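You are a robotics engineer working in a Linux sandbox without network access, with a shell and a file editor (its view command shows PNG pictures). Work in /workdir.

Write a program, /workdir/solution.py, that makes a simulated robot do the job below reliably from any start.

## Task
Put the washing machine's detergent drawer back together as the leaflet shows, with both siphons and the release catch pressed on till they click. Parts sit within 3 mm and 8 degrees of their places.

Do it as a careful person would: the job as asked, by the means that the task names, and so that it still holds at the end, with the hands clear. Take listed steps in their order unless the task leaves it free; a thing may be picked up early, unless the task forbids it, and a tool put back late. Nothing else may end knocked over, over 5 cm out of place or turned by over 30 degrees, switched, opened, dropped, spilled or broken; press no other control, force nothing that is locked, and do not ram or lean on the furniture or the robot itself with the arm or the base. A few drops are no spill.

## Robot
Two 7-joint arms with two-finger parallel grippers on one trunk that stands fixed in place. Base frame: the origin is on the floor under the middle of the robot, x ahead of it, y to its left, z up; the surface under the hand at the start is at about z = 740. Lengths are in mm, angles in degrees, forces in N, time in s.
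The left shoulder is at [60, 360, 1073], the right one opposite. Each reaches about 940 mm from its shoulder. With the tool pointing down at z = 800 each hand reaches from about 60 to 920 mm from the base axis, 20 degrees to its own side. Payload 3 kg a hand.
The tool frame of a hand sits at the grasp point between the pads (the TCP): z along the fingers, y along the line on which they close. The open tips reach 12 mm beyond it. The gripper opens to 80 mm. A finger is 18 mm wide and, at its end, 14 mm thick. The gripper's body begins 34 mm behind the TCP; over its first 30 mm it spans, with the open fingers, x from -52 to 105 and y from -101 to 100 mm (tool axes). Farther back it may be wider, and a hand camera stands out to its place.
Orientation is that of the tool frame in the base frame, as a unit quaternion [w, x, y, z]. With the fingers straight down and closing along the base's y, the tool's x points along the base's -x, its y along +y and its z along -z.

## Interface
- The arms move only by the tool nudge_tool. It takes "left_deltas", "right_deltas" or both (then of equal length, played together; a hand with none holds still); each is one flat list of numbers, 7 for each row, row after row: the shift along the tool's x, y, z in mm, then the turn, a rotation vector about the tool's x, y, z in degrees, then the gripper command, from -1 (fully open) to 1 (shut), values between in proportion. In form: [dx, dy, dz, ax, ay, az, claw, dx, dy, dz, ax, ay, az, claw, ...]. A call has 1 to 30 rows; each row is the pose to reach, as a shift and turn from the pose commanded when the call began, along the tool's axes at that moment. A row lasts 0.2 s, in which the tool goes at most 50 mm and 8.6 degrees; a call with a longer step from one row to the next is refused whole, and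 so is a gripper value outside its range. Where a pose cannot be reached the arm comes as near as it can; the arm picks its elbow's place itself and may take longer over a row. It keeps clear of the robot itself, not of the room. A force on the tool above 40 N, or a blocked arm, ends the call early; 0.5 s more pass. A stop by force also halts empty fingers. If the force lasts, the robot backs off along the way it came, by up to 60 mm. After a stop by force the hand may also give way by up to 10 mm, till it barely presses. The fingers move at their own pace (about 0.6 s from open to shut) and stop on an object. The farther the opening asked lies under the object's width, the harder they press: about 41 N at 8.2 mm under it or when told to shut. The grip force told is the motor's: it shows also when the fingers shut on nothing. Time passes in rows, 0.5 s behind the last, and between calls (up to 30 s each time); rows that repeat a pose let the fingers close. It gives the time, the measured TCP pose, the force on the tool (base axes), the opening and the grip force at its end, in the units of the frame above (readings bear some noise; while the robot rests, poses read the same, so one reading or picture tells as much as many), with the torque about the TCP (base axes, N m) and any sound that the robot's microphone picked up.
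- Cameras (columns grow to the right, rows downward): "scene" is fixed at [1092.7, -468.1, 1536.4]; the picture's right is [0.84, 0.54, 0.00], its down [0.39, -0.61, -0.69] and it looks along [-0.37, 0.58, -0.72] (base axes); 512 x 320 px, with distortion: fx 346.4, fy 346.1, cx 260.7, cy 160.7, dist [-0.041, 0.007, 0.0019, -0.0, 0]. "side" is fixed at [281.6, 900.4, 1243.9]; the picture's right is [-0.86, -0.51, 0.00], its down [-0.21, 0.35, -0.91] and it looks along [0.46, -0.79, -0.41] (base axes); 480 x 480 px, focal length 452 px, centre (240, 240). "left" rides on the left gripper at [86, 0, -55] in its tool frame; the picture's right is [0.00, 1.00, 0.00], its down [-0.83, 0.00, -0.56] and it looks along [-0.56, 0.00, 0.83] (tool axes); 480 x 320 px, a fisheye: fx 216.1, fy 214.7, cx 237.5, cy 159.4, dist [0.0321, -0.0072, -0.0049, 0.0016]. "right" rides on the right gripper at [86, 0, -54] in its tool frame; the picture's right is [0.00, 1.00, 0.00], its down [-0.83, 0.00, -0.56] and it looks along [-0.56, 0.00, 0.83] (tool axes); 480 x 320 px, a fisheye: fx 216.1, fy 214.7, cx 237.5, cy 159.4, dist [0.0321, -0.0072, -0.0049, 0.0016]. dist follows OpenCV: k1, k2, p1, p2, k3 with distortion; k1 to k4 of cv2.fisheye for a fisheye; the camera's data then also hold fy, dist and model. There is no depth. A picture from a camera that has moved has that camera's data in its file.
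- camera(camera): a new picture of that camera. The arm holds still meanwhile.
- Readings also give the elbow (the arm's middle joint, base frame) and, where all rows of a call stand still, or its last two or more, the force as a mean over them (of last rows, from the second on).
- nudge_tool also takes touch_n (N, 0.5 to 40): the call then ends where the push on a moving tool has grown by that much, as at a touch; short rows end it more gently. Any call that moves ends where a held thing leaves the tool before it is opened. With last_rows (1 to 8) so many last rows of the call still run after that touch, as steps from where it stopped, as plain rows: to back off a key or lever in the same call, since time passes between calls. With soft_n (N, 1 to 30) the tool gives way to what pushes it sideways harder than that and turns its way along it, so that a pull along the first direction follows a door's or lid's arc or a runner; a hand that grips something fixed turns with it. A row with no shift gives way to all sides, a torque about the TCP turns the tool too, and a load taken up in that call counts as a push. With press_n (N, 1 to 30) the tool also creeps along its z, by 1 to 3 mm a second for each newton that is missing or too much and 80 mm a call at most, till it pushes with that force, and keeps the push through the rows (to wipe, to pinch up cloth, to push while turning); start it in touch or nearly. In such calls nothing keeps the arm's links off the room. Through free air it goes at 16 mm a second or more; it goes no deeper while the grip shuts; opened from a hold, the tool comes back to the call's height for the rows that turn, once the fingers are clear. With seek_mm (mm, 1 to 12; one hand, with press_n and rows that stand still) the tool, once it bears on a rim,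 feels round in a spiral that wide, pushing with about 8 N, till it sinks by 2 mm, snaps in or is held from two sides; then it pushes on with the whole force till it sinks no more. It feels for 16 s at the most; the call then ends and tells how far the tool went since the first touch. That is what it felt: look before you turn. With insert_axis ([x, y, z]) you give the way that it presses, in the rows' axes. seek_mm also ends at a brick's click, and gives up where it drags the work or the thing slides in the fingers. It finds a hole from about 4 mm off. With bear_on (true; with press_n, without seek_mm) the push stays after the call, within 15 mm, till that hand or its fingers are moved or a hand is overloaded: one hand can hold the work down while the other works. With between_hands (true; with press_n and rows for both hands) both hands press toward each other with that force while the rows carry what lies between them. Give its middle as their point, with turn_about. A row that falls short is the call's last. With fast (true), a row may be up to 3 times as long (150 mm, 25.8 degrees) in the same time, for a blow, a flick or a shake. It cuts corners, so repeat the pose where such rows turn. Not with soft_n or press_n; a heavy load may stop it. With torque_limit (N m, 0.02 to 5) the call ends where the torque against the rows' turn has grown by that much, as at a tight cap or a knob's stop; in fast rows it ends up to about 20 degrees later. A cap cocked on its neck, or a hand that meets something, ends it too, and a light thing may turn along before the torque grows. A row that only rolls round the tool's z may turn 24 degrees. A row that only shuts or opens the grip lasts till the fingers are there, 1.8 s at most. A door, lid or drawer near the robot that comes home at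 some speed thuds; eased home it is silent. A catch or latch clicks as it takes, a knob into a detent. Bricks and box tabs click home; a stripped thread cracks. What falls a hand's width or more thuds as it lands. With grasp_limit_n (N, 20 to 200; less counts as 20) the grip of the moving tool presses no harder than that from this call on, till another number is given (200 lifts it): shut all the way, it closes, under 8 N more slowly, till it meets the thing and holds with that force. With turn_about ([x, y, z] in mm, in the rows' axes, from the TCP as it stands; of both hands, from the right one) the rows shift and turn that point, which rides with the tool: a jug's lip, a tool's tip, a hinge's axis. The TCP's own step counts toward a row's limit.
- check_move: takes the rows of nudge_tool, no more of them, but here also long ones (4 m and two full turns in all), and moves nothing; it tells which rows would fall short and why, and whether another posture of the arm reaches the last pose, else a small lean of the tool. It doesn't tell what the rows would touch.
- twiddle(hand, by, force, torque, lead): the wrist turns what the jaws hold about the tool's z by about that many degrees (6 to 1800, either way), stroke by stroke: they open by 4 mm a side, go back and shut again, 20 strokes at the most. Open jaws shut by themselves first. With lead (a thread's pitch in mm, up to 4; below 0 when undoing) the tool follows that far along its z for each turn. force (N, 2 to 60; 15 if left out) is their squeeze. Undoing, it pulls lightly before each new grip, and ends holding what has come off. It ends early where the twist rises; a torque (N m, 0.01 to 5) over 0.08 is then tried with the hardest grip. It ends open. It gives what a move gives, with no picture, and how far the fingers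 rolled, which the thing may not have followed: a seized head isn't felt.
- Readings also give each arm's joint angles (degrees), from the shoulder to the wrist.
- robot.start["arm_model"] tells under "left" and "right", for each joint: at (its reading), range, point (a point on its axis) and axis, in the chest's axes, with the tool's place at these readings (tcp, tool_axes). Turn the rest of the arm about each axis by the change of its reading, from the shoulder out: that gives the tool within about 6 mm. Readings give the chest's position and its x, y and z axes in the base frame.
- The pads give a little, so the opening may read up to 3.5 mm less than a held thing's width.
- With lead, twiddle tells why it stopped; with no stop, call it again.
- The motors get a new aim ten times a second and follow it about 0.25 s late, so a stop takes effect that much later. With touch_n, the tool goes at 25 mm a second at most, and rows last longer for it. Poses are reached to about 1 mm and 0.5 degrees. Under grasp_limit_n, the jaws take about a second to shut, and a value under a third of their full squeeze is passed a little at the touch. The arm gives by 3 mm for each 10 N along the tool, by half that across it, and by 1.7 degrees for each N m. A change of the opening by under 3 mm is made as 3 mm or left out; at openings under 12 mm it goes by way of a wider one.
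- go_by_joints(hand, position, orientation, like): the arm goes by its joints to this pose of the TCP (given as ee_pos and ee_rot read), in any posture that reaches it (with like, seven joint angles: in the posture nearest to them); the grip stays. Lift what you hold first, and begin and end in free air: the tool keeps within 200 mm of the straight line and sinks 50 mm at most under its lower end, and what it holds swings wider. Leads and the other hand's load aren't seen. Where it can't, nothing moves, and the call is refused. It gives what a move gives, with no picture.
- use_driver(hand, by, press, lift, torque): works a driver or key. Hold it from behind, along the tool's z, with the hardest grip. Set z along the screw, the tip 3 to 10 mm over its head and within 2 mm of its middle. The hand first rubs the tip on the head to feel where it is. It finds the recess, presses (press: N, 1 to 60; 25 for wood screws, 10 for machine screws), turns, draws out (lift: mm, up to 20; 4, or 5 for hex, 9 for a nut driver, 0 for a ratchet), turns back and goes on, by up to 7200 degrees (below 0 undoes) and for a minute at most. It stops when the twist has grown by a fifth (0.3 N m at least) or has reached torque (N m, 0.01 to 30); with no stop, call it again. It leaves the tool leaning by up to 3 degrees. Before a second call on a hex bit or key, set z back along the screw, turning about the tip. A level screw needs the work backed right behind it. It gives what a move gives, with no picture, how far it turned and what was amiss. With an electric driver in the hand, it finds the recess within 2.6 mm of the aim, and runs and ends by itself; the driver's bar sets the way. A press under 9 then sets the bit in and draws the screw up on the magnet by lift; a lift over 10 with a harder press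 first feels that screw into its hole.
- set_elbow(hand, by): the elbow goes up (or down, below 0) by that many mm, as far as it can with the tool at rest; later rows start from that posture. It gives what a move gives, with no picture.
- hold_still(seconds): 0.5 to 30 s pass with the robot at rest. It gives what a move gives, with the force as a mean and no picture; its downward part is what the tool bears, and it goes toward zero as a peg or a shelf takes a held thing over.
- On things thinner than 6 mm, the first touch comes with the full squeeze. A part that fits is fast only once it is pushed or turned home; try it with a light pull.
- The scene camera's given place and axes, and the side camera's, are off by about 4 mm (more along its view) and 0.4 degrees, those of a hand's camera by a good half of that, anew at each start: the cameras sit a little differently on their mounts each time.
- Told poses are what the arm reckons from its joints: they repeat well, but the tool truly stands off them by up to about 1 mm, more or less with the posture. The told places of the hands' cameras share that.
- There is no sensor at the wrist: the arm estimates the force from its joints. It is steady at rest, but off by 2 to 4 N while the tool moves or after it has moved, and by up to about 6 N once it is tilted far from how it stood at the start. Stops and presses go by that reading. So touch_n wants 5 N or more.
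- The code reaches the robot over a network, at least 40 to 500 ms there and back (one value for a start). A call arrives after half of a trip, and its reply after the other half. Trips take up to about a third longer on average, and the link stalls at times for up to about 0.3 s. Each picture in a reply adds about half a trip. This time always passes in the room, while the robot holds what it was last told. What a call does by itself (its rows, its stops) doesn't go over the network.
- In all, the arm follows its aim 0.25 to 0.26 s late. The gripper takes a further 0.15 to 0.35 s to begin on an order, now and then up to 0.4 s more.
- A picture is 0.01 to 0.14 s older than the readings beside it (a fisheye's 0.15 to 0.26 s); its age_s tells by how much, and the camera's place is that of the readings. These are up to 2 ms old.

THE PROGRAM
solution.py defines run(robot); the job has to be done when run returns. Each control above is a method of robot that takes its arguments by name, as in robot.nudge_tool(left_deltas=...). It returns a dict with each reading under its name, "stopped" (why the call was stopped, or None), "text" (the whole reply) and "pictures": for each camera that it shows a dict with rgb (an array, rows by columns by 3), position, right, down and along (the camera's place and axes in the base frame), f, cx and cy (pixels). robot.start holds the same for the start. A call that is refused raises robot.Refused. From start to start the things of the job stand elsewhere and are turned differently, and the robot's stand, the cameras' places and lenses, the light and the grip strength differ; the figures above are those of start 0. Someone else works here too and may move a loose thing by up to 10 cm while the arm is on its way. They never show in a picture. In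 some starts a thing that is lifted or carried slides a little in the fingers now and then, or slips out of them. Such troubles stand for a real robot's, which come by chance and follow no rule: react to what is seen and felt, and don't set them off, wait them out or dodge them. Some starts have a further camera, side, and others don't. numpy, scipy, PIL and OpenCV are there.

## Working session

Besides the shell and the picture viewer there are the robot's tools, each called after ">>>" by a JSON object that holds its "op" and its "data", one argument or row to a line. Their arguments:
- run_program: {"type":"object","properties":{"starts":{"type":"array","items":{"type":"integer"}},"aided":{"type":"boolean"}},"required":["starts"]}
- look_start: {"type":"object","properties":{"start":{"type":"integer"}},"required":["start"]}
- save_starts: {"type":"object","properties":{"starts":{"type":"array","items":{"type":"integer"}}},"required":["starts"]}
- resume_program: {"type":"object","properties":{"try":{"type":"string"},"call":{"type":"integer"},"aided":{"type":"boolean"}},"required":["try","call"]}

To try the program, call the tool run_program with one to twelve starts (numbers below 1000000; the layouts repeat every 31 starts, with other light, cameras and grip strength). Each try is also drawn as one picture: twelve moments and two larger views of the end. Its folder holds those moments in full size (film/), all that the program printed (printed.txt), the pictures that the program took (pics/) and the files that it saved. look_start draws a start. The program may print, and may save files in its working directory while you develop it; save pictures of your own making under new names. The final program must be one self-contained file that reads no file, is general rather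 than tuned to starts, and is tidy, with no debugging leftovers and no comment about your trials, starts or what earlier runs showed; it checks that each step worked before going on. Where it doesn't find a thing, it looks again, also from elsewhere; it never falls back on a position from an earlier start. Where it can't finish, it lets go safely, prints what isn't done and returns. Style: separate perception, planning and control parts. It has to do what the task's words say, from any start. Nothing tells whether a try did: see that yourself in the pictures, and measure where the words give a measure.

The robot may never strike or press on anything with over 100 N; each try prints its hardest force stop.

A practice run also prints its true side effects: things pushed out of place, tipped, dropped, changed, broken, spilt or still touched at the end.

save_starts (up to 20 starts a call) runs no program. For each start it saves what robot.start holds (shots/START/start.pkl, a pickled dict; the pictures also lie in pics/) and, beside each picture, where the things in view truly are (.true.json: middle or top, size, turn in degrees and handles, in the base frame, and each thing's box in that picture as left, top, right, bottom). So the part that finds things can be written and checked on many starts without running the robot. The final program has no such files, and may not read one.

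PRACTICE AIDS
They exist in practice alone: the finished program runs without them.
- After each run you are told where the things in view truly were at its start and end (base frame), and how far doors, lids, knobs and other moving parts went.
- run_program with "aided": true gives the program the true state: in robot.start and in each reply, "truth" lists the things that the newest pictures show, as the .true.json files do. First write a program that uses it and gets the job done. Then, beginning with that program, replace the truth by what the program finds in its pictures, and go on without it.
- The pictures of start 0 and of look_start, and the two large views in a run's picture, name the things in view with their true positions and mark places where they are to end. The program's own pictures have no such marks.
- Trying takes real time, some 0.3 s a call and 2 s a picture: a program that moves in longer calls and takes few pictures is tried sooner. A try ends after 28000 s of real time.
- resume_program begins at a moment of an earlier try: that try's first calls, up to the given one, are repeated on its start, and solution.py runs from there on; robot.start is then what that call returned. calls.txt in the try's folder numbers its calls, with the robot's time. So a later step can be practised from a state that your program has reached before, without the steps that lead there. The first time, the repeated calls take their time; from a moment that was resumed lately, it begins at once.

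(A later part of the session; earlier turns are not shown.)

```bash
cd /workdir && cat src/40_planner.py
```

```text
@dataclass
class Hold:
    """A thing in a hand: grasp is its pose in the tool's frame; with no chances left to pass it on, it is put aside."""
    hand: str
    thing: Thing
    grasp: np.ndarray
    width: float
    chances: int = 2


@dataclass
class Way:
    """Where a thing goes next with one of some grasps: home to its seat, into a taker's hold, or onto the table."""
    cost: float = np.inf
    index: int = None
    pose: np.ndarray = None
    home: bool = False
    taker: Hold = None


def slant(tools, widths):
    """The cost of each tool pose's tilt; infinite where the hand would touch the table."""
    tilt = np.degrees(np.arccos(np.clip(-tools[:, 2, 2], -1, 1)))
    free = tilt < 75
    widths = np.broadcast_to(widths, len(tools))
    free[free] = (hand_blocks(tools[free], widths[free]).lowest() > TABLE + HAND_GAPS).all(1)
    return np.where(free, (tilt / 30) ** 2, np.inf)


def skewing(tools, offset, lean, slew):
    """How each tool stands off its pose, in its own frame: along its x, turned about its x and about the vertical."""
    skews = np.tile(shift(offset, 0, 0), (len(tools), 1, 1))
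    skews[:, :3, :3] = Rotation.from_rotvec(lean * X + slew * tools[:, 2, :3], degrees=True).as_matrix()
    return skews


def span(width, skew):
    """How far apart the fingers have to be around a pinch of that width if they stand askew to it."""
    return (width + 20 * np.hypot(skew[..., 0, 1], skew[..., 2, 1])) / skew[..., 1, 1]


def lowest(costs, count):
    """The indices of the lowest finite costs."""
    return np.argsort(costs)[:min(count, np.isfinite(costs).sum())]


def cheapest(bounds, extra, slack=0.3, batch=120):
    """The least of bounds + extra(indices) and its index; extra is asked only where the bounds leave hope."""
    order = lowest(bounds, 25 * batch)
    best = np.inf, None
    for start in range(0, len(order), batch):
        chunk = order[start:start + batch]
        if bounds[chunk[0]] + slack >= best[0]:
            break
        costs = bounds[chunk] + extra(chunk)
        best = min(best, (costs.min(), chunk[costs.argmin()]), key=lambda pair: pair[0])
    return best


def keeps_off(moving, fixed, margin, least=5.0):
    """Whether boxes on their way stay margin away from the fixed ones, or about as far as at the way's ends."""
    gaps = moving.gaps(fixed).min(1)
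    return gaps.min() >= np.clip(min(gaps[0], gaps[-1]) - 2, least, margin)


class Planner:
    """Chooses grasps, places, viewpoints and routes that the arms can reach without touching anything."""
    RELAY, HANDOVER, TOPPLE = 5.0, 20.0, 45.0
    MEETINGS = np.array([shift(560, 0, 950) @ turn(Z, yaw) @ turn(X, roll) @ turn(Y, -pitch) @ DOWN
                         for yaw, roll, pitch in itertools.product((-30, 0, 30), (-20, 0, 20), (0, 30, 60))])
    LEVELS = np.array([0, 5, 25, 50, 75, 100, 130, 160, 200, 250])
    # Where no grasp is easy, the hand may stand off one: its fingers turn the part as they close.
    # Each row is a cost and the arguments of skewing.
    SKEWS = sorted((2 * abs(offset) + 0.6 * abs(lean) + 0.4 * abs(slew), offset, lean, slew)
                   for offset in (0, -4, 4) for lean in (0, -12, 12, -22, 22)
                   for slew in (0, -12, 12, -24, 24, -36, 36) if lean * slew == 0)
    PARKING = {"left": shift(400, 430, 1040) @ DOWN, "right": shift(400, -430, 1040) @ DOWN}

    def __init__(self, rig, scene):
        self.rig, self.scene = rig, scene
        self.parked = {}
        for hand, pose in self.PARKING.items():
            arm = rig.arms[hand]
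            self.parked[hand] = as_blocks([(gripper(WIDEST), pose), (gripper(WIDEST), raised(pose, -140)),
                                           *arm.solids(arm.solve(pose[None])[0][0])])
        self.shunned, self.ignored = {hand: [] for hand in HANDS}, []

    def obstacles(self, *without):
        """The things on the table, and a wall a little beyond either of its sides."""
        walls = [(WALL, shift(0, edge + np.sign(edge) * (115 + WALL.size[1] / 2), 0))
                 for edge in (self.scene.low[1], self.scene.high[1])]
        return as_blocks([*self.scene.solids(*without, *self.ignored), *walls])

    def remoteness(self, hand, points):
        """The cost of working at points with an upright tool."""
        distance = np.linalg.norm(points[..., :2] - self.rig.arms[hand].shoulder[:2], axis=-1)
        return (np.maximum(distance - 660, 0) / 50) ** 2 + (np.maximum(420 - distance, 0) / 50) ** 2

    def strain(self, hand, tools, widths, obstacles, room=0.0):
        """The cost of each tool pose for crowding and for the arm's posture; infinite where it can't be taken."""
        arm, costs = self.rig.arms[hand], np.full(len(tools), np.inf)
        gaps = hand_blocks(tools, widths).gaps(obstacles) - HAND_GAPS - room
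        index = np.flatnonzero(gaps.min(1) > 0)
        if len(index):
            joints, reached = arm.solve(tools[index])
            links = as_blocks(arm.solids(joints))
            reached &= np.minimum(links.gaps(obstacles), links.lowest() - TABLE).min(1) > LINK_GAP
            whole = Blocks.join([links, gripper(WIDEST).blocks(tools[index])])
            reached &= whole.gaps(self.parked[opposite(hand)]).min(1) > 35
            crowding = 1.5 * np.exp(-gaps[index] / HAND_GAPS).max(1)
            costs[index] = np.where(reached, arm.discomfort(joints) + crowding, np.inf)
        for pose in self.shunned[hand]:
            near = np.linalg.norm(tools[:, :2, 3] - pose[:2, 3], axis=1) < 30
            costs += 6 * (near & (np.linalg.norm(tools[:, :3, :3] - pose[:3, :3], axis=(1, 2)) < 0.6))
        return costs

    def efforts(self, thing, hand, pose, skew=(0, 0, 0)):
        """The cost of each of a thing's grasps, from above, at pose, and the twin of that pose which gives it."""
        grasps, obstacles = thing.grasps, self.obstacles(thing)
        tools = (pose @ np.array(thing.twins)[:, None] @ grasps.tools).reshape(-1, 4, 4)
        skews = skewing(tools, *skew)
        tools, widths = tools @ skews, span(np.tile(grasps.widths, thing.fold), skews)
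        costs = np.where(widths <= WIDEST - 2 * PLAY, slant(tools, widths), np.inf)
        for height in (0, 10, 22):
            free = np.flatnonzero(np.isfinite(costs))
            gaps = hand_blocks(raised(tools[free], height), widths[free]).gaps(thing.shape.blocks(pose), 2)
            costs[free[gaps.min(1) < 0.5]] = np.inf
        free = np.isfinite(costs)
        costs[free] += self.strain(hand, tools[free], widths[free], obstacles)
        costs = costs.reshape(thing.fold, -1)
        return costs.min(0), costs.argmin(0)

    def shell_places(self):
        """Places for the shell at which each part's hand reaches the seat, and their costs; first where it is."""
        scene, shell, here = self.scene, self.scene.shell, upright(self.scene.shell.pose)
        steps = np.array(list(itertools.product(range(460, 761, 20), range(-200, 201, 20), range(-90, 91, 15))))
        steps = np.vstack([np.zeros(3), steps - (*here[:2, 3], 0)])

        def outline(share):
            poses = np.tile(here, (len(steps), 1, 1))
            poses[:, :3, :3] = Rotation.from_rotvec(share * steps[:, 2:] * Z, degrees=True).as_matrix() @ here[:3, :3]
            poses[:, :2, 3] += share * steps[:, :2]
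            return poses, DRAWER.blocks(poses).gaps(self.obstacles(shell, *scene.seated), 90)[:, 0]
        poses, gaps = outline(1)
        front = (poses[:, 0, :3] @ DRAWER.corners.T).min(1) + poses[:, 0, 3]
        costs = np.where((gaps > 20) & (front > scene.low[0] + 10), ((90 - gaps) / 35) ** 2, np.inf)
        costs[0] = ((90 - gaps[0]) / 35) ** 2 - 3
        costs += np.linalg.norm(steps / (150, 150, 90), axis=1)
        costs += 3 * (np.min([outline(share)[1] for share in (0.3, 0.55, 0.8)], 0) < np.minimum(15, gaps[0] - 1))
        for part in scene.parts:
            if part not in scene.seated:
                far = np.array([self.remoteness(hand, (poses @ part.seat)[:, :3, 3]) for hand in HANDS])
                own = np.argmin([self.remoteness(hand, part.middle) for hand in HANDS]) if part.pose is not None else 0
                costs += np.minimum(far[own], far.min(0) + self.RELAY) if part.stands else 2 * far[own]
        best = np.r_[0, 1 + np.argsort(costs[1:])[:60]]
        return poses[best], costs[best]

    def worth_moving_shell(self):
        return self.shell_places()[1].argmin() > 0

    def spots(self, part, hand, origin):
        """A few free places on the table at which the hand may put a part down, and their costs."""
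        scene, radius = self.scene, part.shape.radius
        spots = level_grid((600, 0, TABLE), (160, 440), 20).reshape(-1, 3)
        spots = spots[((spots[:, :2] > scene.low + radius + 40) & (spots[:, :2] < scene.high - radius - 40)).all(1)]
        gaps = DISC.blocks(np.array([shift(spot) for spot in spots])).gaps(self.obstacles(part), 200)[:, 0] - radius
        costs = np.where(gaps > 10, (np.maximum(120 - gaps, 0) / 55) ** 2, np.inf)
        for end in (origin, origin if scene.shell.pose is None else scene.shell.middle):
            costs += np.linalg.norm(spots - end, axis=1) / 400
        if part is not scene.due and scene.due.pose is not None:
            costs += (np.maximum(250 + radius - np.linalg.norm(spots - scene.due.middle, axis=1), 0) / 40) ** 2
        ranks, best = costs + self.remoteness(hand, spots), []
        for _ in range(4):
            best.append(ranks.argmin())
            ranks[np.linalg.norm(spots - spots[best[-1]], axis=1) < 110] = np.inf
        return spots[best], costs[best]

    def relays(self, part, hand, origin):
        """Poses on the table at which the hand may put a part down, and the cost of getting it home from each."""
        grasps, obstacles = part.grasps, self.obstacles(part)
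        rests = part.rests[0 if part.stands else 1:]
        resting = np.array([slant(raised(rest, TABLE) @ grasps.tools, grasps.widths) for rest in rests])
        seated = {h: 2 * self.efforts(part, h, self.scene.shell.pose @ part.seat)[0] for h in HANDS}
        left = (resting + np.min(list(seated.values()), 0) + grasps.costs).min(1) + self.RELAY
        for _ in range(3):
            relayed = (resting + left[:, None]).min(0) + self.RELAY
            left = np.minimum(left, (resting + relayed + grasps.costs).min(1) + self.RELAY)
        spots, merits = self.spots(part, hand, origin)
        places = np.array([shift(spot) @ turn(Z, angle) for spot in spots for angle in range(0, 360, 30)])
        poses, costs = [], []
        for rest, slants in zip(rests, resting):
            onward = np.full(len(places), np.inf)
            for h in HANDS:
                totals = slants + grasps.costs + np.minimum(seated[h], relayed)
                best = np.argsort(totals)[:6]
                strains = self.strain(h, (places[:, None] @ rest @ grasps.tools[best]).reshape(-1, 4, 4),
                                      np.tile(grasps.widths[best], len(places)), obstacles)
                onward = np.minimum(onward, (strains.reshape(len(places), -1) + totals[best]).min(1))
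            poses.append(places @ rest)
            costs.append(onward + np.repeat(merits, 12) + self.RELAY)
        return np.concatenate(poses), np.concatenate(costs)

    def _handover(self, part, hand, tools, widths, costs):
        """The cheapest way to pass a part in the air to the other hand, in a hold that gets it home."""
        other, grasps, obstacles = opposite(hand), part.grasps, self.obstacles(part)
        seated = 2 * self.efforts(part, other, self.scene.shell.pose @ part.seat)[0] + grasps.costs
        best = lowest(seated, 240 // part.fold)
        takes = (np.array(part.twins)[:, None] @ grasps.tools[best]).reshape(-1, 4, 4)
        best, mine = np.tile(best, part.fold), lowest(costs, 120)

        def passage(tool, width):
            return Blocks.join([hand_blocks(tool @ shift(0, 0, -back), width) for back in (0, 15, 35)])
        taking = passage(takes, grasps.widths[best])
        gaps = [taking.gaps(passage(tools[[k]], widths[k])[0], 12).min(1) for k in mine]
        gaps = np.reshape(gaps, (len(mine), len(takes)))
        bounds = np.where(gaps > 2.5, costs[mine, None] + seated[best] + (12 - gaps) / 3, np.inf)
        bounds[:, taking.gaps(part.shape.blocks(np.eye(4)), 2).min(1) < 0.5] = np.inf
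        pairs = np.unravel_index(lowest(bounds.ravel(), 120), bounds.shape)
        way = Way()
        for k, j, bound in zip(mine[pairs[0]], pairs[1], bounds[pairs] + self.HANDOVER):
            if bound + 1 > way.cost:
                break
            left, right = (tools[k], takes[j])[::1 if hand == "left" else -1]
            across = unit(right[:3, 2] - left[:3, 2])
            side = unit(np.cross(across, left[:3, 2] + right[:3, 2] + 0.01 * left[:3, 0]))
            meeting = frame(np.c_[side, across, np.cross(side, across)], (left + right)[:3, 3] / 2)
            poses = self.MEETINGS @ inverse(meeting)
            totals = bound + self.strain(hand, poses @ tools[k], widths[k], obstacles, room=30)
            totals += self.strain(other, poses @ takes[j], grasps.widths[best[j]], obstacles, room=30)
            if totals.min() < way.cost:
                taker = Hold(other, part, inverse(takes[j]), grasps.widths[best[j]])
                way = Way(totals.min(), k, poses[totals.argmin()], taker=taker)
        return way

    def _topple(self, part, hand, tools, widths, costs, origin):
        """The cheapest way to set a part on the table just as it is held, and let it come to rest as it will."""
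        spots, merits = self.spots(part, hand, origin)
        angles, obstacles, way = range(0, 360, 30), self.obstacles(part), Way()
        for k in lowest(costs, 12):
            held = DOWN @ inverse(tools[k])
            height = max(-apply(held, part.shape.corners)[:, 2].min(), 15)
            placed = np.array([shift(spot + height * Z) @ turn(Z, angle) @ DOWN for spot in spots for angle in angles])
            totals = self.strain(hand, placed, widths[k], obstacles) + np.repeat(merits, len(angles))
            totals += costs[k] + self.TOPPLE
            if totals.min() < way.cost:
                way = Way(totals.min(), k, placed[totals.argmin()] @ inverse(tools[k]))
        return way

    def _onward(self, thing, hand, tools, widths, costs, origin, aside=False):
        """The cheapest way on for a thing that the hand holds with one of some grasps."""
        obstacles = self.obstacles(*self.scene.load(thing))

        def best_of(poses, remaining, weight=1, home=False):
            placed = (poses[:, None] @ tools).reshape(-1, 4, 4)
            each = np.tile(widths, len(poses))
            bounds = (remaining[:, None] + costs).ravel() + weight * slant(placed, each)
            cost, index = cheapest(bounds, lambda some: weight * self.strain(hand, placed[some], each[some], obstacles))
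            return Way() if index is None else Way(cost, index % len(tools), poses[index // len(tools)], home)
        if thing is self.scene.shell:
            poses, remaining = self.shell_places()
            return best_of(poses[1:], remaining[1:])
        if self.scene.shell.pose is None:
            return self._topple(thing, hand, tools, widths, costs, origin)
        due = thing is self.scene.due and not aside
        seats = self.scene.shell.pose @ thing.seat @ np.array(thing.twins)
        ways = [best_of(seats, np.zeros(thing.fold), 2, True) if due else Way()]

        def dearer_than(extra):
            return min(way.cost for way in ways) > costs.min() + extra + 2
        if dearer_than(self.RELAY):
            ways.append(best_of(*self.relays(thing, hand, origin)))
        if due and dearer_than(self.HANDOVER):
            ways.append(self._handover(thing, hand, tools, widths, costs))
        if dearer_than(self.TOPPLE):
            ways.append(self._topple(thing, hand, tools, widths, costs, origin))
        return min(ways, key=lambda way: way.cost)

    def choose_grasp(self, thing):
        """The hold with which a thing gets to its place most easily, the twin of its pose that the hold refers to,
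        and the hand's skew. None if it can't be taken."""
        grasps, options, easiest, best = thing.grasps, {hand: [] for hand in HANDS}, np.inf, (np.inf, None)
        for (penalty, *skew), hand in itertools.product(self.SKEWS, HANDS):
            if penalty == 0 or penalty + 2 < easiest:
                costs, twins = self.efforts(thing, hand, thing.pose, skew)
                options[hand].append((costs + penalty, twins))
                easiest = min(easiest, costs.min() + penalty)
        for hand in sorted(HANDS, key=lambda hand: self.remoteness(hand, thing.middle)):
            costs, twins = map(np.array, zip(*options[hand]))
            which, costs = costs.argmin(0), costs.min(0) + grasps.costs
            free = np.flatnonzero(costs < best[0])
            if len(free):
                way = self._onward(thing, hand, grasps.tools[free], grasps.widths[free], costs[free], thing.middle)
                if way.cost < best[0]:
                    k = free[way.index]
                    pose = thing.pose @ thing.twins[twins[which[k], k]]
                    skew = skewing(pose @ grasps.tools[[k]], *self.SKEWS[which[k]][1:])[0]
                    best = way.cost, (Hold(hand, thing, inverse(grasps.tools[k]), grasps.widths[k]), pose, skew)
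        return best[1]

    def blocker(self, thing):
        """A neighbour that can be taken, and without which the thing could be. None if there is none."""
        scene = self.scene
        distances = {other: np.linalg.norm(other.middle - thing.middle) for other in (*scene.parts, scene.shell)
                     if other not in (thing, *scene.seated) and other.pose is not None}
        for other in sorted(distances, key=lambda other: (other is scene.shell, distances[other])):
            if distances[other] < other.shape.radius + 180 and not scene.rests_on(thing, other):
                self.ignored = scene.load(other)
                freed, self.ignored = self.choose_grasp(thing), []
                if freed and self.choose_grasp(other):
                    return other
        return None

    def opening(self, hold, tool, skew):
        """The widest opening of up to 14 mm a side with which the fingers get around the thing."""
        widths = np.minimum(span(hold.width, skew) + np.array([17, 10, 5, 0]), WIDEST - 2 * PLAY)
        gaps = hand_blocks(np.array([tool] * len(widths)), widths).gaps(self.obstacles())[:, :FINGER_BOXES]
        return widths[((gaps > 3).all(1) | (widths == widths[-1])).argmax()] + 2 * PLAY

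    def choose_way(self, hold, aside=False):
        """Where a held thing goes next; aside keeps to the table."""
        origin = self.rig.tool(hold.hand)[:3, 3]
        tools, widths = inverse(hold.grasp)[None], np.array([hold.width])
        way = self._onward(hold.thing, hold.hand, tools, widths, np.zeros(1), origin, aside)
        if way.pose is None:
            raise Setback(f"there is no place for the {hold.thing.name}")
        return way

    def retreat(self, hand, length):
        """The pose to which the empty hand backs off with most room: upward, along its fingers, or in between."""
        tool, obstacles = self.rig.tool(hand), self.obstacles()
        ways = unit([Z, Z - tool[:3, 2], -tool[:3, 2], -tool[:3, 2] - 0.25 * Z])
        paths = np.array([[shift(share * length * way) @ tool for share in (0.1, 0.2, 0.4, 0.7, 1)] for way in ways])
        shape = gripper(self.rig.asked[hand])
        rooms = [shape.blocks(path).gaps(obstacles, 2.5).min(1).clip(max=2.5).sum() for path in paths]
        return paths[np.argmax(rooms - 0.2 * np.arange(len(ways))), -1]

    def viewpoints(self, hand, points, distances, elevations, rolls, solids):
        """Tool poses from which the hand's camera looks at the points, its eyes there, and a cost for each."""
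        target, tools, eyes, costs = points.mean(0), [], [], []
        other = self.rig.limbs(opposite(hand))
        solids = [*solids, *other]
        for distance, elevation, roll, azimuth in itertools.product(distances, elevations, rolls, range(0, 360, 15)):
            bearing = turn(Z, azimuth) @ turn(X, -90 - elevation) @ turn(Z, 180 + roll)
            camera = shift(target) @ bearing @ shift(0, 0, -distance)
            tools.append(camera @ inverse(self.rig.cameras[hand].told))
            eyes.append(camera[:3, 3])
            costs.append(distance / 100 + 6 * (1 - unhidden(points, eyes[-1], solids, 0).mean()))
        tools = np.array(tools)
        costs = np.array(costs) + 0.5 * slant(tools, WIDEST - 2 * PLAY)
        free = np.isfinite(costs)
        obstacles = Blocks.join([self.obstacles(), as_blocks(other)])
        costs[free] += 0.5 * self.strain(hand, tools[free], WIDEST - 2 * PLAY, obstacles, room=25)
        return tools, np.array(eyes), costs

    def _straight(self, hand, start, end, bow):
        """Tool poses and postures along a line that bows toward the shoulder, with the wrist kept from winding up."""
        arm = self.rig.arms[hand]
        first, last = self.rig.joints(hand), arm.solve(end[None])[0][0]
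        by_joints = np.array([start, *arm.forward(np.linspace(first, last, 24)), end])
        winding = np.unwrap(heading(by_joints[:, :3, 1].T), period=360)
        spin, way = winding[-1] - winding[0], end[:3, 3] - start[:3, 3]
        lean = Rotation.from_matrix((turn(Z, -spin) @ end @ inverse(start))[:3, :3]).as_rotvec(degrees=True)
        shares = np.linspace(0, 1, 2 + int(max(np.linalg.norm(way) / 15, (abs(spin) + np.linalg.norm(lean)) / 5)))
        path = np.array([turn(Z, share * spin) @ turn(lean, share) @ start for share in shares])
        path[:, :3, 3] = start[:3, 3] + shares[:, None] * way
        path[:, :2, 3] += bow * np.sin(np.pi * shares)[:, None] * unit(arm.shoulder[:2] - path[:, :2, 3].mean(0))
        joints, reached = arm.solve(path, first + shares[:, None] * (last - first), margin=2, relaxed=False)
        return path, joints, reached.all()

    def _swing(self, hand, start, end, goal):
        """Tool poses and postures on the way by the joints from start to end, whence the goal is reached at ease."""
        arm = self.rig.arms[hand]
        seeds = [self.rig.joints(hand), arm.solve(goal[None])[0][0]]
        ends, reached = arm.solve(np.array([start, end]), seeds, margin=2, relaxed=False)
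        joints = np.linspace(*ends, 2 + int(np.ptp(ends, axis=0).max() / 3))
        return arm.forward(joints), joints, reached.all()

    def routes(self, hand, goal, opening, hold=None):
        """Clear ways to the goal that lead up, across and down, the best first.

        Each is given as the tool poses on the way across and, if the arm goes by its joints, the last posture."""
        arm, start, heavy = self.rig.arms[hand], self.rig.tool(hand), hold and hold.thing is self.scene.shell
        things = self.obstacles(*(self.scene.load(hold.thing) if hold else []))
        other = as_blocks(self.rig.limbs(opposite(hand)))
        hand_shape = gripper(max(self.rig.opening(hand), opening))

        def load(path):
            return as_blocks([(hand_shape, path), *([(hold.thing.shape, path @ hold.grasp)] if hold else [])])
        distance, angle = apart(start, goal)
        near = distance < 150 and angle < 50
        bows = (0, 100, -100) if heavy else (0, None, 100) if near else (None, 0, 100, -100, 200)
        for bow, level in itertools.product(bows, min(start[2, 3], goal[2, 3]) + self.LEVELS):
            first, last = (raised(pose, max(0, level - pose[2, 3])) for pose in (start, goal))
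            if bow is None:
                path, joints, reached = self._swing(hand, first, last, goal)
            else:
                path, joints, reached = self._straight(hand, first, last, bow)
            moving, links = load(path), as_blocks(arm.solids(joints))
            if not reached or moving.lowest().min() < TABLE + (4 if heavy else 45 if bow is None else 20):
                continue
            if moving.gaps(things).min() < 40 if bow is None else not keeps_off(moving, things, 20):
                continue
            whole = np.concatenate([np.linspace(start, first, 8), path, np.linspace(last, goal, 8)])
            if (keeps_off(load(whole), other, 25, 0) and keeps_off(links, things, LINK_GAP)
                    and keeps_off(links, other, 10, -10)):
                yield [first, *path[1:-1], last], joints[-1] if bow is None else None
```

```bash
cd /workdir && cat lg; grep -n "SETBACK\|GAVE\|force\b.*stop\|stopped" runs/026_start304/log.txt | cut -c1-260; grep -n "SETBACK\|GAVE\|stopped" runs/026_start306/log.txt | cut -c1-300 | head -40
```

```text
#!/bin/bash
# lg RUN [from] [to]: the log without the calls
grep -v "^  \[" /workdir/runs/$1/log.txt | sed 's/  */ /g; s/ [0-9.]*s$//' | cut -c1-${W:-230} | sed -n "${2:-1},${3:-9999}p"
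74:!! SETBACK the shell is not where it was
412:  [271] t=517.3 nudge r n=3 {'press_n': 8, 'seek_mm': 2, 'insert_axis': [0.3032662972193403, -0.006309085142634757, 0.9528849607458049]} [603.9, -53.8, 799.8] F [-2.1, -0.2, 5.3] o 25.4 q [20, 38, 6, 106, 20, 42, -119] the right tool went since the first t
454:!! SETBACK the shell and the release catch don't show clearly
515:!! SETBACK there is no clear way for the left hand
527:!! SETBACK there is no clear way for the left hand
539:!! SETBACK there is no clear way for the left hand
551:!! SETBACK there is no clear way for the left hand
563:!! SETBACK there is no clear way for the left hand
575:!! SETBACK there is no clear way for the left hand
587:!! SETBACK there is no clear way for the left hand
588:## GAVE UP release catch
592:  [400] t=735.7 nudge r n=4  [599.3, -40.4, 796.9] F [-1.2, -1.3, 1.6] o 24.8 q [29, 37, 2, 109, -2, 33, -28] stops so far: 1, the hardest at 51 N stopped in row 4 (right hand): the force on the tool passed its limit at 51 N (the readings are from after th
598:  [403] t=740.1 nudge r n=7 {'touch_n': 15} [604.1, -38.9, 796.8] F [-1.6, -0.3, 3.9] o 24.8 q [23, 38, 8, 108, -8, 34, -54] stops so far: 1, the hardest at 51 N stopped in row 4 (right hand): the force on the tool changed by as much as was asked; the comm
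828:!! SETBACK the front panel slipped out of the fingers
350:  [232] t=468.7 nudge l n=6  [839.0, 420.6, 859.1] F [1.3, 1.8, -0.6] o 3.2 q [-4, 58, 0, 60, 0, 62, 22] stopped in row 6 (left hand): the held thing left the tool; the commanded pose is now the measured one
351:!! SETBACK the cover slipped out of the fingers
494:  [329] t=641.5 nudge r n=6  [824.2, -364.3, 894.7] F [0.4, 0.3, 1.0] o 0.0 q [0, 51, -1, 66, 1, 62, 35] stopped in row 6 (right hand): the held thing left the tool; the commanded pose is now the measured one
495:!! SETBACK the sieve slipped out of the fingers
535:  [353] t=697.0 go_by r n=0 {'like': [47.0, 23.0, 2.0, 113.0, -1.0, 44.0, -135.0]} [772.2, -200.1, 902.3] F [0.0, -0.1, -3.2] o 0.0 q [3, 45, 12, 77, -4, 61, -8] heard: thud stopped (right hand): the held thing left the tool; the commanded pose is now the measured one
536:!! SETBACK the sieve slipped out of the fingers
578:  [379] t=758.8 go_by r n=0 {'like': [32.0, 13.0, 7.0, 129.0, 62.0, 12.0, -92.0]} [573.1, -4.8, 955.2] F [1.0, -0.6, -0.8] o 0.0 q [30, 15, 8, 126, 57, 12, -86] heard: thud stopped (right hand): the held thing left the tool; the commanded pose is now the measured one
579:!! SETBACK the sieve slipped out of the fingers
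675:!! SETBACK the sieve is not to be seen
737:!! SETBACK the sieve is not to be seen
799:!! SETBACK the sieve is not to be seen
861:!! SETBACK the sieve is not to be seen
923:!! SETBACK the sieve is not to be seen
985:!! SETBACK the sieve is not to be seen
986:## GAVE UP sieve
1005:  [709] t=1408.4 go_by r n=0 {'like': [34.0, 31.0, 2.0, 99.0, 5.0, 59.0, 27.0]} [708.4, -70.5, 899.1] F [1.1, 0.4, -0.1] o 0.0 q [26, 45, -1, 75, -5, 69, -31] heard: thud stopped (right hand): the held thing left the tool; the commanded pose is now the measured one
1006:!! SETBACK the gate slipped out of the fingers
1071:  [754] t=1504.2 nudge l n=10  [565.6, 5.7, 830.4] F [0.3, 2.3, 6.1] o 29.1 q [49, 61, -4, 64, -31, 102, -32] stops so far: 1, the hardest at 41 N stopped in row 8 (left hand): the force on the tool passed its limit at 41 N (the readings are from after the stop); the commanded pose is now the m
1142:  [803] t=1599.5 nudge l n=10  [569.0, 11.1, 832.4] F [3.0, -0.7, 3.8] o 29.4 q [34, 31, 0, 114, -2, 34, -49] stops so far: 2, the hardest at 47 N stopped in row 10 (left hand): the force on the tool passed its limit at 47 N (the readings are from after the stop); the commanded pose is now the 
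1217:!! SETBACK the shell and the gate don't show clearly
1232:!! SETBACK there is no clear way for the left hand
1250:!! SETBACK the gate is not where it was
1256:!! SETBACK there is no clear way for the left hand
1259:!! SETBACK there is no clear way for the left hand
1262:!! SETBACK there is no clear way for the left hand
1263:## GAVE UP gate
1267:!! SETBACK there is no clear way for the left hand
1271:!! SETBACK there is no clear way for the left hand
1275:!! SETBACK there is no clear way for the left hand
1279:!! SETBACK there is no clear way for the left hand
1283:!! SETBACK there is no clear way for the left hand
1287:!! SETBACK there is no clear way for the left hand
1291:!! SETBACK there is no clear way for the left hand
1295:!! SETBACK there is no clear way for the left hand
1299:!! SETBACK there is no clear way for the left hand
1300:## GAVE UP basket
1304:!! SETBACK there is no clear way for the left hand
1308:!! SETBACK there is no clear way for the left hand
1312:!! SETBACK there is no clear way for the left hand
1316:!! SETBACK there is no clear way for the left hand
```

```bash
cd /workdir && cat src/30_kinematics.py src/50_rig.py
```

```text
# ======================================================================================
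# Planning
# ======================================================================================

HAND_GAPS = np.array([1.2] * FINGER_BOXES + [3.5] * 5 + [8.0] * 2)
LINK_GAP = 15.0


class Setback(Exception):
    """A step did not work out; the job looks again and plans anew."""


class Arm:
    """The kinematics of one arm, for many joint vectors or poses at a time."""
    RELAXED = np.array([0, 10, 0, 115, 0, 55, 0.0])
    STIFFNESS = np.array([0.05, 0, 1, 0, 0.25, 0, 0])
    STRETCHED = 26.0

    def __init__(self, model, chest):
        self.reference, self.limits = np.array(model["at"]), np.array(model["range"])
        self.points, self.axes = apply(chest, model["point"]), unit(model["axis"]) @ chest[:3, :3].T
        self.tool = chest @ frame(Rotation.from_matrix(np.transpose(model["tool_axes"])).as_matrix(), model["tcp"])
        self.shoulder, elbow, wrist = self.points[[1, 3, 5]]

        def link(index, start, end, side, half_width, half_depth):
            along = unit(end - start)
            side = unit(side - along * (side @ along))
            pose = frame(np.column_stack([along, side, np.cross(along, side)]), (start + end) / 2)
            half = np.linalg.norm(end - start) / 2
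            return index, pose, Shape([(-half, half, -half_width, half_width, -half_depth, half_depth)])
        forearm, offset = unit(wrist - elbow), unit(np.cross(self.axes[5], self.axes[6]))
        offset *= np.sign(offset @ (self.points[6] - wrist))
        self.links = [link(2, self.shoulder, elbow + 60 * unit(elbow - self.shoulder), self.axes[3], 110, 75),
                      link(4, elbow - 60 * forearm, wrist + 50 * forearm, self.axes[5], 115, 55),
                      link(5, wrist - 45 * offset, wrist + 135 * offset, self.axes[5], 55, 65)]

    def chain(self, joints):
        """How each link has moved from the reference posture, as an array (n, 7, 4, 4)."""
        turns = np.radians(np.atleast_2d(joints) - self.reference)[..., None] * self.axes
        moves = np.tile(np.eye(4), (*turns.shape[:2], 1, 1))
        moves[..., :3, :3] = Rotation.from_rotvec(turns.reshape(-1, 3)).as_matrix().reshape(-1, 7, 3, 3)
        moves[..., :3, 3] = self.points - np.einsum("nkij,kj->nki", moves[..., :3, :3], self.points)
        for k in range(1, 7):
            moves[:, k] = moves[:, k - 1] @ moves[:, k]
        return moves

    def forward(self, joints):
        return self.chain(joints)[:, 6] @ self.tool

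    def solids(self, joints):
        """The links' shapes, each with its pose or poses."""
        moves = self.chain(joints).reshape(*np.shape(joints), 4, 4)
        return [(shape, moves[..., k, :, :] @ pose) for k, pose, shape in self.links]

    def _guess(self, poses):
        joints = np.tile(self.RELAXED, (len(poses), 1))
        joints[:, 0] = self.axes[0, 2] * heading((poses[:, :3, 3] - 150 * poses[:, :3, 2] - self.shoulder).T)
        change = self.forward(joints)[:, :3, :3].transpose(0, 2, 1) @ poses[:, :3, :3]
        roll = heading((change[:, 0, 0] + change[:, 1, 1], change[:, 1, 0] - change[:, 0, 1]))
        middle = self.limits[6].mean()
        joints[:, 6] = middle + wrap(roll * np.sign(self.axes[6] @ self.tool[:3, 2]) - middle)
        return joints

    def solve(self, poses, seeds=None, margin=8, relaxed=True):
        """Joint angles for tool poses, relaxed or near the seeds, and which poses they reach within their limits."""
        joints = self._guess(poses) if seeds is None else np.array(seeds, float)
        low, high = self.limits.T + [[margin], [-margin]]
        low[3] = self.STRETCHED + margin
        for iteration in range(24):
            moves = self.chain(joints)
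            tool = moves[:, 6] @ self.tool
            axes = np.einsum("nkij,kj->nki", moves[..., :3, :3], self.axes)
            points = np.einsum("nkij,kj->nki", moves[..., :3, :3], self.points) + moves[..., :3, 3]
            jacobian = np.concatenate([np.cross(axes, tool[:, None, :3, 3] - points) / 300, axes], 2)
            turned = Rotation.from_matrix(poses[:, :3, :3] @ tool[:, :3, :3].transpose(0, 2, 1)).as_rotvec()
            error = np.c_[(poses[:, :3, 3] - tool[:, :3, 3]) / 300, turned]
            solver = jacobian @ np.linalg.inv(jacobian.transpose(0, 2, 1) @ jacobian + 1e-3 * np.eye(6))
            ease = np.radians(self.RELAXED - joints) * self.STIFFNESS * (relaxed and iteration < 16)
            step = ease + np.einsum("nki,ni->nk", solver, error - np.einsum("nki,nk->ni", jacobian, ease))
            step /= np.maximum(1, np.abs(step).max(1, keepdims=True) / 0.4)
            joints = np.clip(joints + np.degrees(step), low, high)
        return joints, np.linalg.norm(error, axis=1) < 0.004

    def discomfort(self, joints):
        """The cost of postures that are near a joint's limit, stretched out or twisted."""
        room = np.minimum(joints - self.limits[:, 0], self.limits[:, 1] - joints)
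        limits = np.exp((22 - room) / 9).sum(1)
        stretch = (np.maximum(65 - joints[:, 3], 0) / 22) ** 2
        return limits + stretch + (joints[:, 2] / 70) ** 2 + (joints[:, 4] / 100) ** 2


# ======================================================================================
# Control
# ======================================================================================

class Rig:
    """The arms, the grippers and the hand cameras."""

    def __init__(self, robot):
        self.robot, self.reading = robot, robot.start
        chest = frame(np.transpose(robot.start["chest axes"]), robot.start["chest position"])
        self.arms = {hand: Arm(robot.start["arm_model"][hand], chest) for hand in HANDS}
        self.cameras = {hand: Camera(inverse(self.tool(hand)) @ told_pose(robot.start["pictures"][hand]))
                        for hand in HANDS}
        self.aims = {hand: self.tool(hand) for hand in HANDS}
        self.asked = {hand: WIDEST for hand in HANDS}
        self.clicks = 0

    def tool(self, hand):
        w, x, y, z = self.reading[f"{hand}_ee_rot"]
        return frame(Rotation.from_quat([x, y, z, w]).as_matrix(), self.reading[f"{hand}_ee_pos"])

    def joints(self, hand):
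        return np.array(self.reading[f"{hand}_joint angles"])

    def opening(self, hand):
        return self.reading[f"{hand}_opening"]

    def force(self, hand):
        return np.array(self.reading[f"{hand}_contact_force"])

    def limbs(self, hand):
        """The hand and the links of one arm, as solids."""
        return [(gripper(self.opening(hand)), self.tool(hand)), *self.arms[hand].solids(self.joints(hand))]

    def _note(self, reply):
        self.reading = reply
        self.clicks += any(sound in str(reply.get("heard")) for sound in ("snap", "click"))
        return reply["stopped"]

    def play(self, hand, poses, **options):
        """Aims at the poses one after the other, one a row. Returns why it was stopped, if it was."""
        poses, claw = list(poses), 1 - 2 * self.asked[hand] / WIDEST
        while poses:
            back = inverse(self.aims[hand])
            rows = (untwist(back @ pose) for pose in poses[:30])
            rows = list(itertools.takewhile(lambda row: np.linalg.norm(row[3:]) < 160, rows))
            deltas = [float(value) for row in rows for value in (*row, claw)]
            stop = self._note(self.robot.nudge_tool(**{f"{hand}_deltas": deltas}, **options))
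            self.aims[hand], poses = self.tool(hand) if stop else poses[len(rows) - 1], poses[len(rows):]
            if stop:
                return stop
        return None

    def follow(self, hand, legs, speed, **options):
        """Moves through free air at speed (mm/s), coming to rest at the end of each leg of poses."""
        astray = np.any(np.greater(apart(self.aims[hand], self.tool(hand)), (2.5, 1.2)))
        self.aims[hand] = between(self.aims[hand], self.tool(hand), 1 if astray else 0.4)
        rows = [self.aims[hand]]
        for leg in legs:
            path = [rows[-1], *leg]
            steps = np.array([untwist(inverse(a) @ b) for a, b in zip(path, path[1:])])
            lengths = np.maximum(np.linalg.norm(steps[:, :3], axis=1) / (0.2 * speed),
                                 np.linalg.norm(steps[:, 3:], axis=1) / min(7.5, 0.08 * speed))
            marks = np.r_[0, np.cumsum(lengths + 1e-6)]
            pace = np.r_[0.3, 0.7, np.ones(max(int(marks[-1]) - 1, 0)), 0.7, 0.3] if marks[-1] > 0.5 else np.ones(1)
            places = np.interp(np.cumsum(pace) / pace.sum() * marks[-1], marks, np.arange(len(path)))
            index = np.minimum(places.astype(int), len(steps) - 1)
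            rows += [path[i] @ twist(steps[i] * (place - i)) for i, place in zip(index, places)]
        return self.play(hand, rows[1:], **options)

    def lift(self, hand, height, speed, **options):
        """Raises the aim by height, or lowers it; this also works while the tool bears on something."""
        count = int(np.ceil(abs(height) / (0.2 * speed) + 1e-6))
        return self.play(hand, [raised(self.aims[hand], height * k / count) for k in range(1, count + 1)], **options)

    def settle(self, hand, goal, tip, tolerance=0.25):
        """Corrects the aim till the point tip, in the tool's frame, is where the pose goal has it."""
        for _ in range(6):
            error = untwist(inverse(self.tool(hand) @ shift(tip)) @ goal @ shift(tip))
            if np.linalg.norm((goal[:3, :3] @ error[:3])[:2]) < tolerance and np.linalg.norm(error[3:]) < 2 * tolerance:
                break
            self.play(hand, [self.aims[hand] @ shift(tip) @ twist(0.7 * np.clip(error, -4, 4)) @ shift(-tip)] * 2)

    def seek(self, hand, width):
        """Feels around under a light downward push till the held thing sinks. Returns how far it sank."""
        before = self.tool(hand)
        self.play(hand, [self.aims[hand]] * 3, press_n=8, seek_mm=width, insert_axis=(-Z @ before[:3, :3]).tolist())
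        self.aims[hand] = self.tool(hand)
        return before[2, 3] - self.tool(hand)[2, 3]

    def swing(self, hand, goal, joints):
        """Goes to the goal by the joints, ending in that posture. Returns why it was stopped or refused, if it was."""
        x, y, z, w = Rotation.from_matrix(goal[:3, :3]).as_quat().tolist()
        try:
            stop = self._note(self.robot.go_by_joints(hand=hand, position=goal[:3, 3].tolist(),
                                                      orientation=[w, x, y, z], like=joints.tolist()))
        except self.robot.Refused:
            return "refused"
        self.aims[hand] = self.tool(hand) if stop else goal
        return stop

    def grip(self, hand, opening):
        self.asked[hand] = float(np.clip(opening, 0, WIDEST))
        self.play(hand, [self.aims[hand]] * 3)

    def rest(self, seconds=0.5):
        self._note(self.robot.hold_still(seconds=seconds))

    def look(self, hand):
        picture = self.robot.camera(camera=hand)["pictures"][hand]
        return View(picture, self.cameras[hand], self.limbs(hand)[:1] + self.limbs(opposite(hand)))
```

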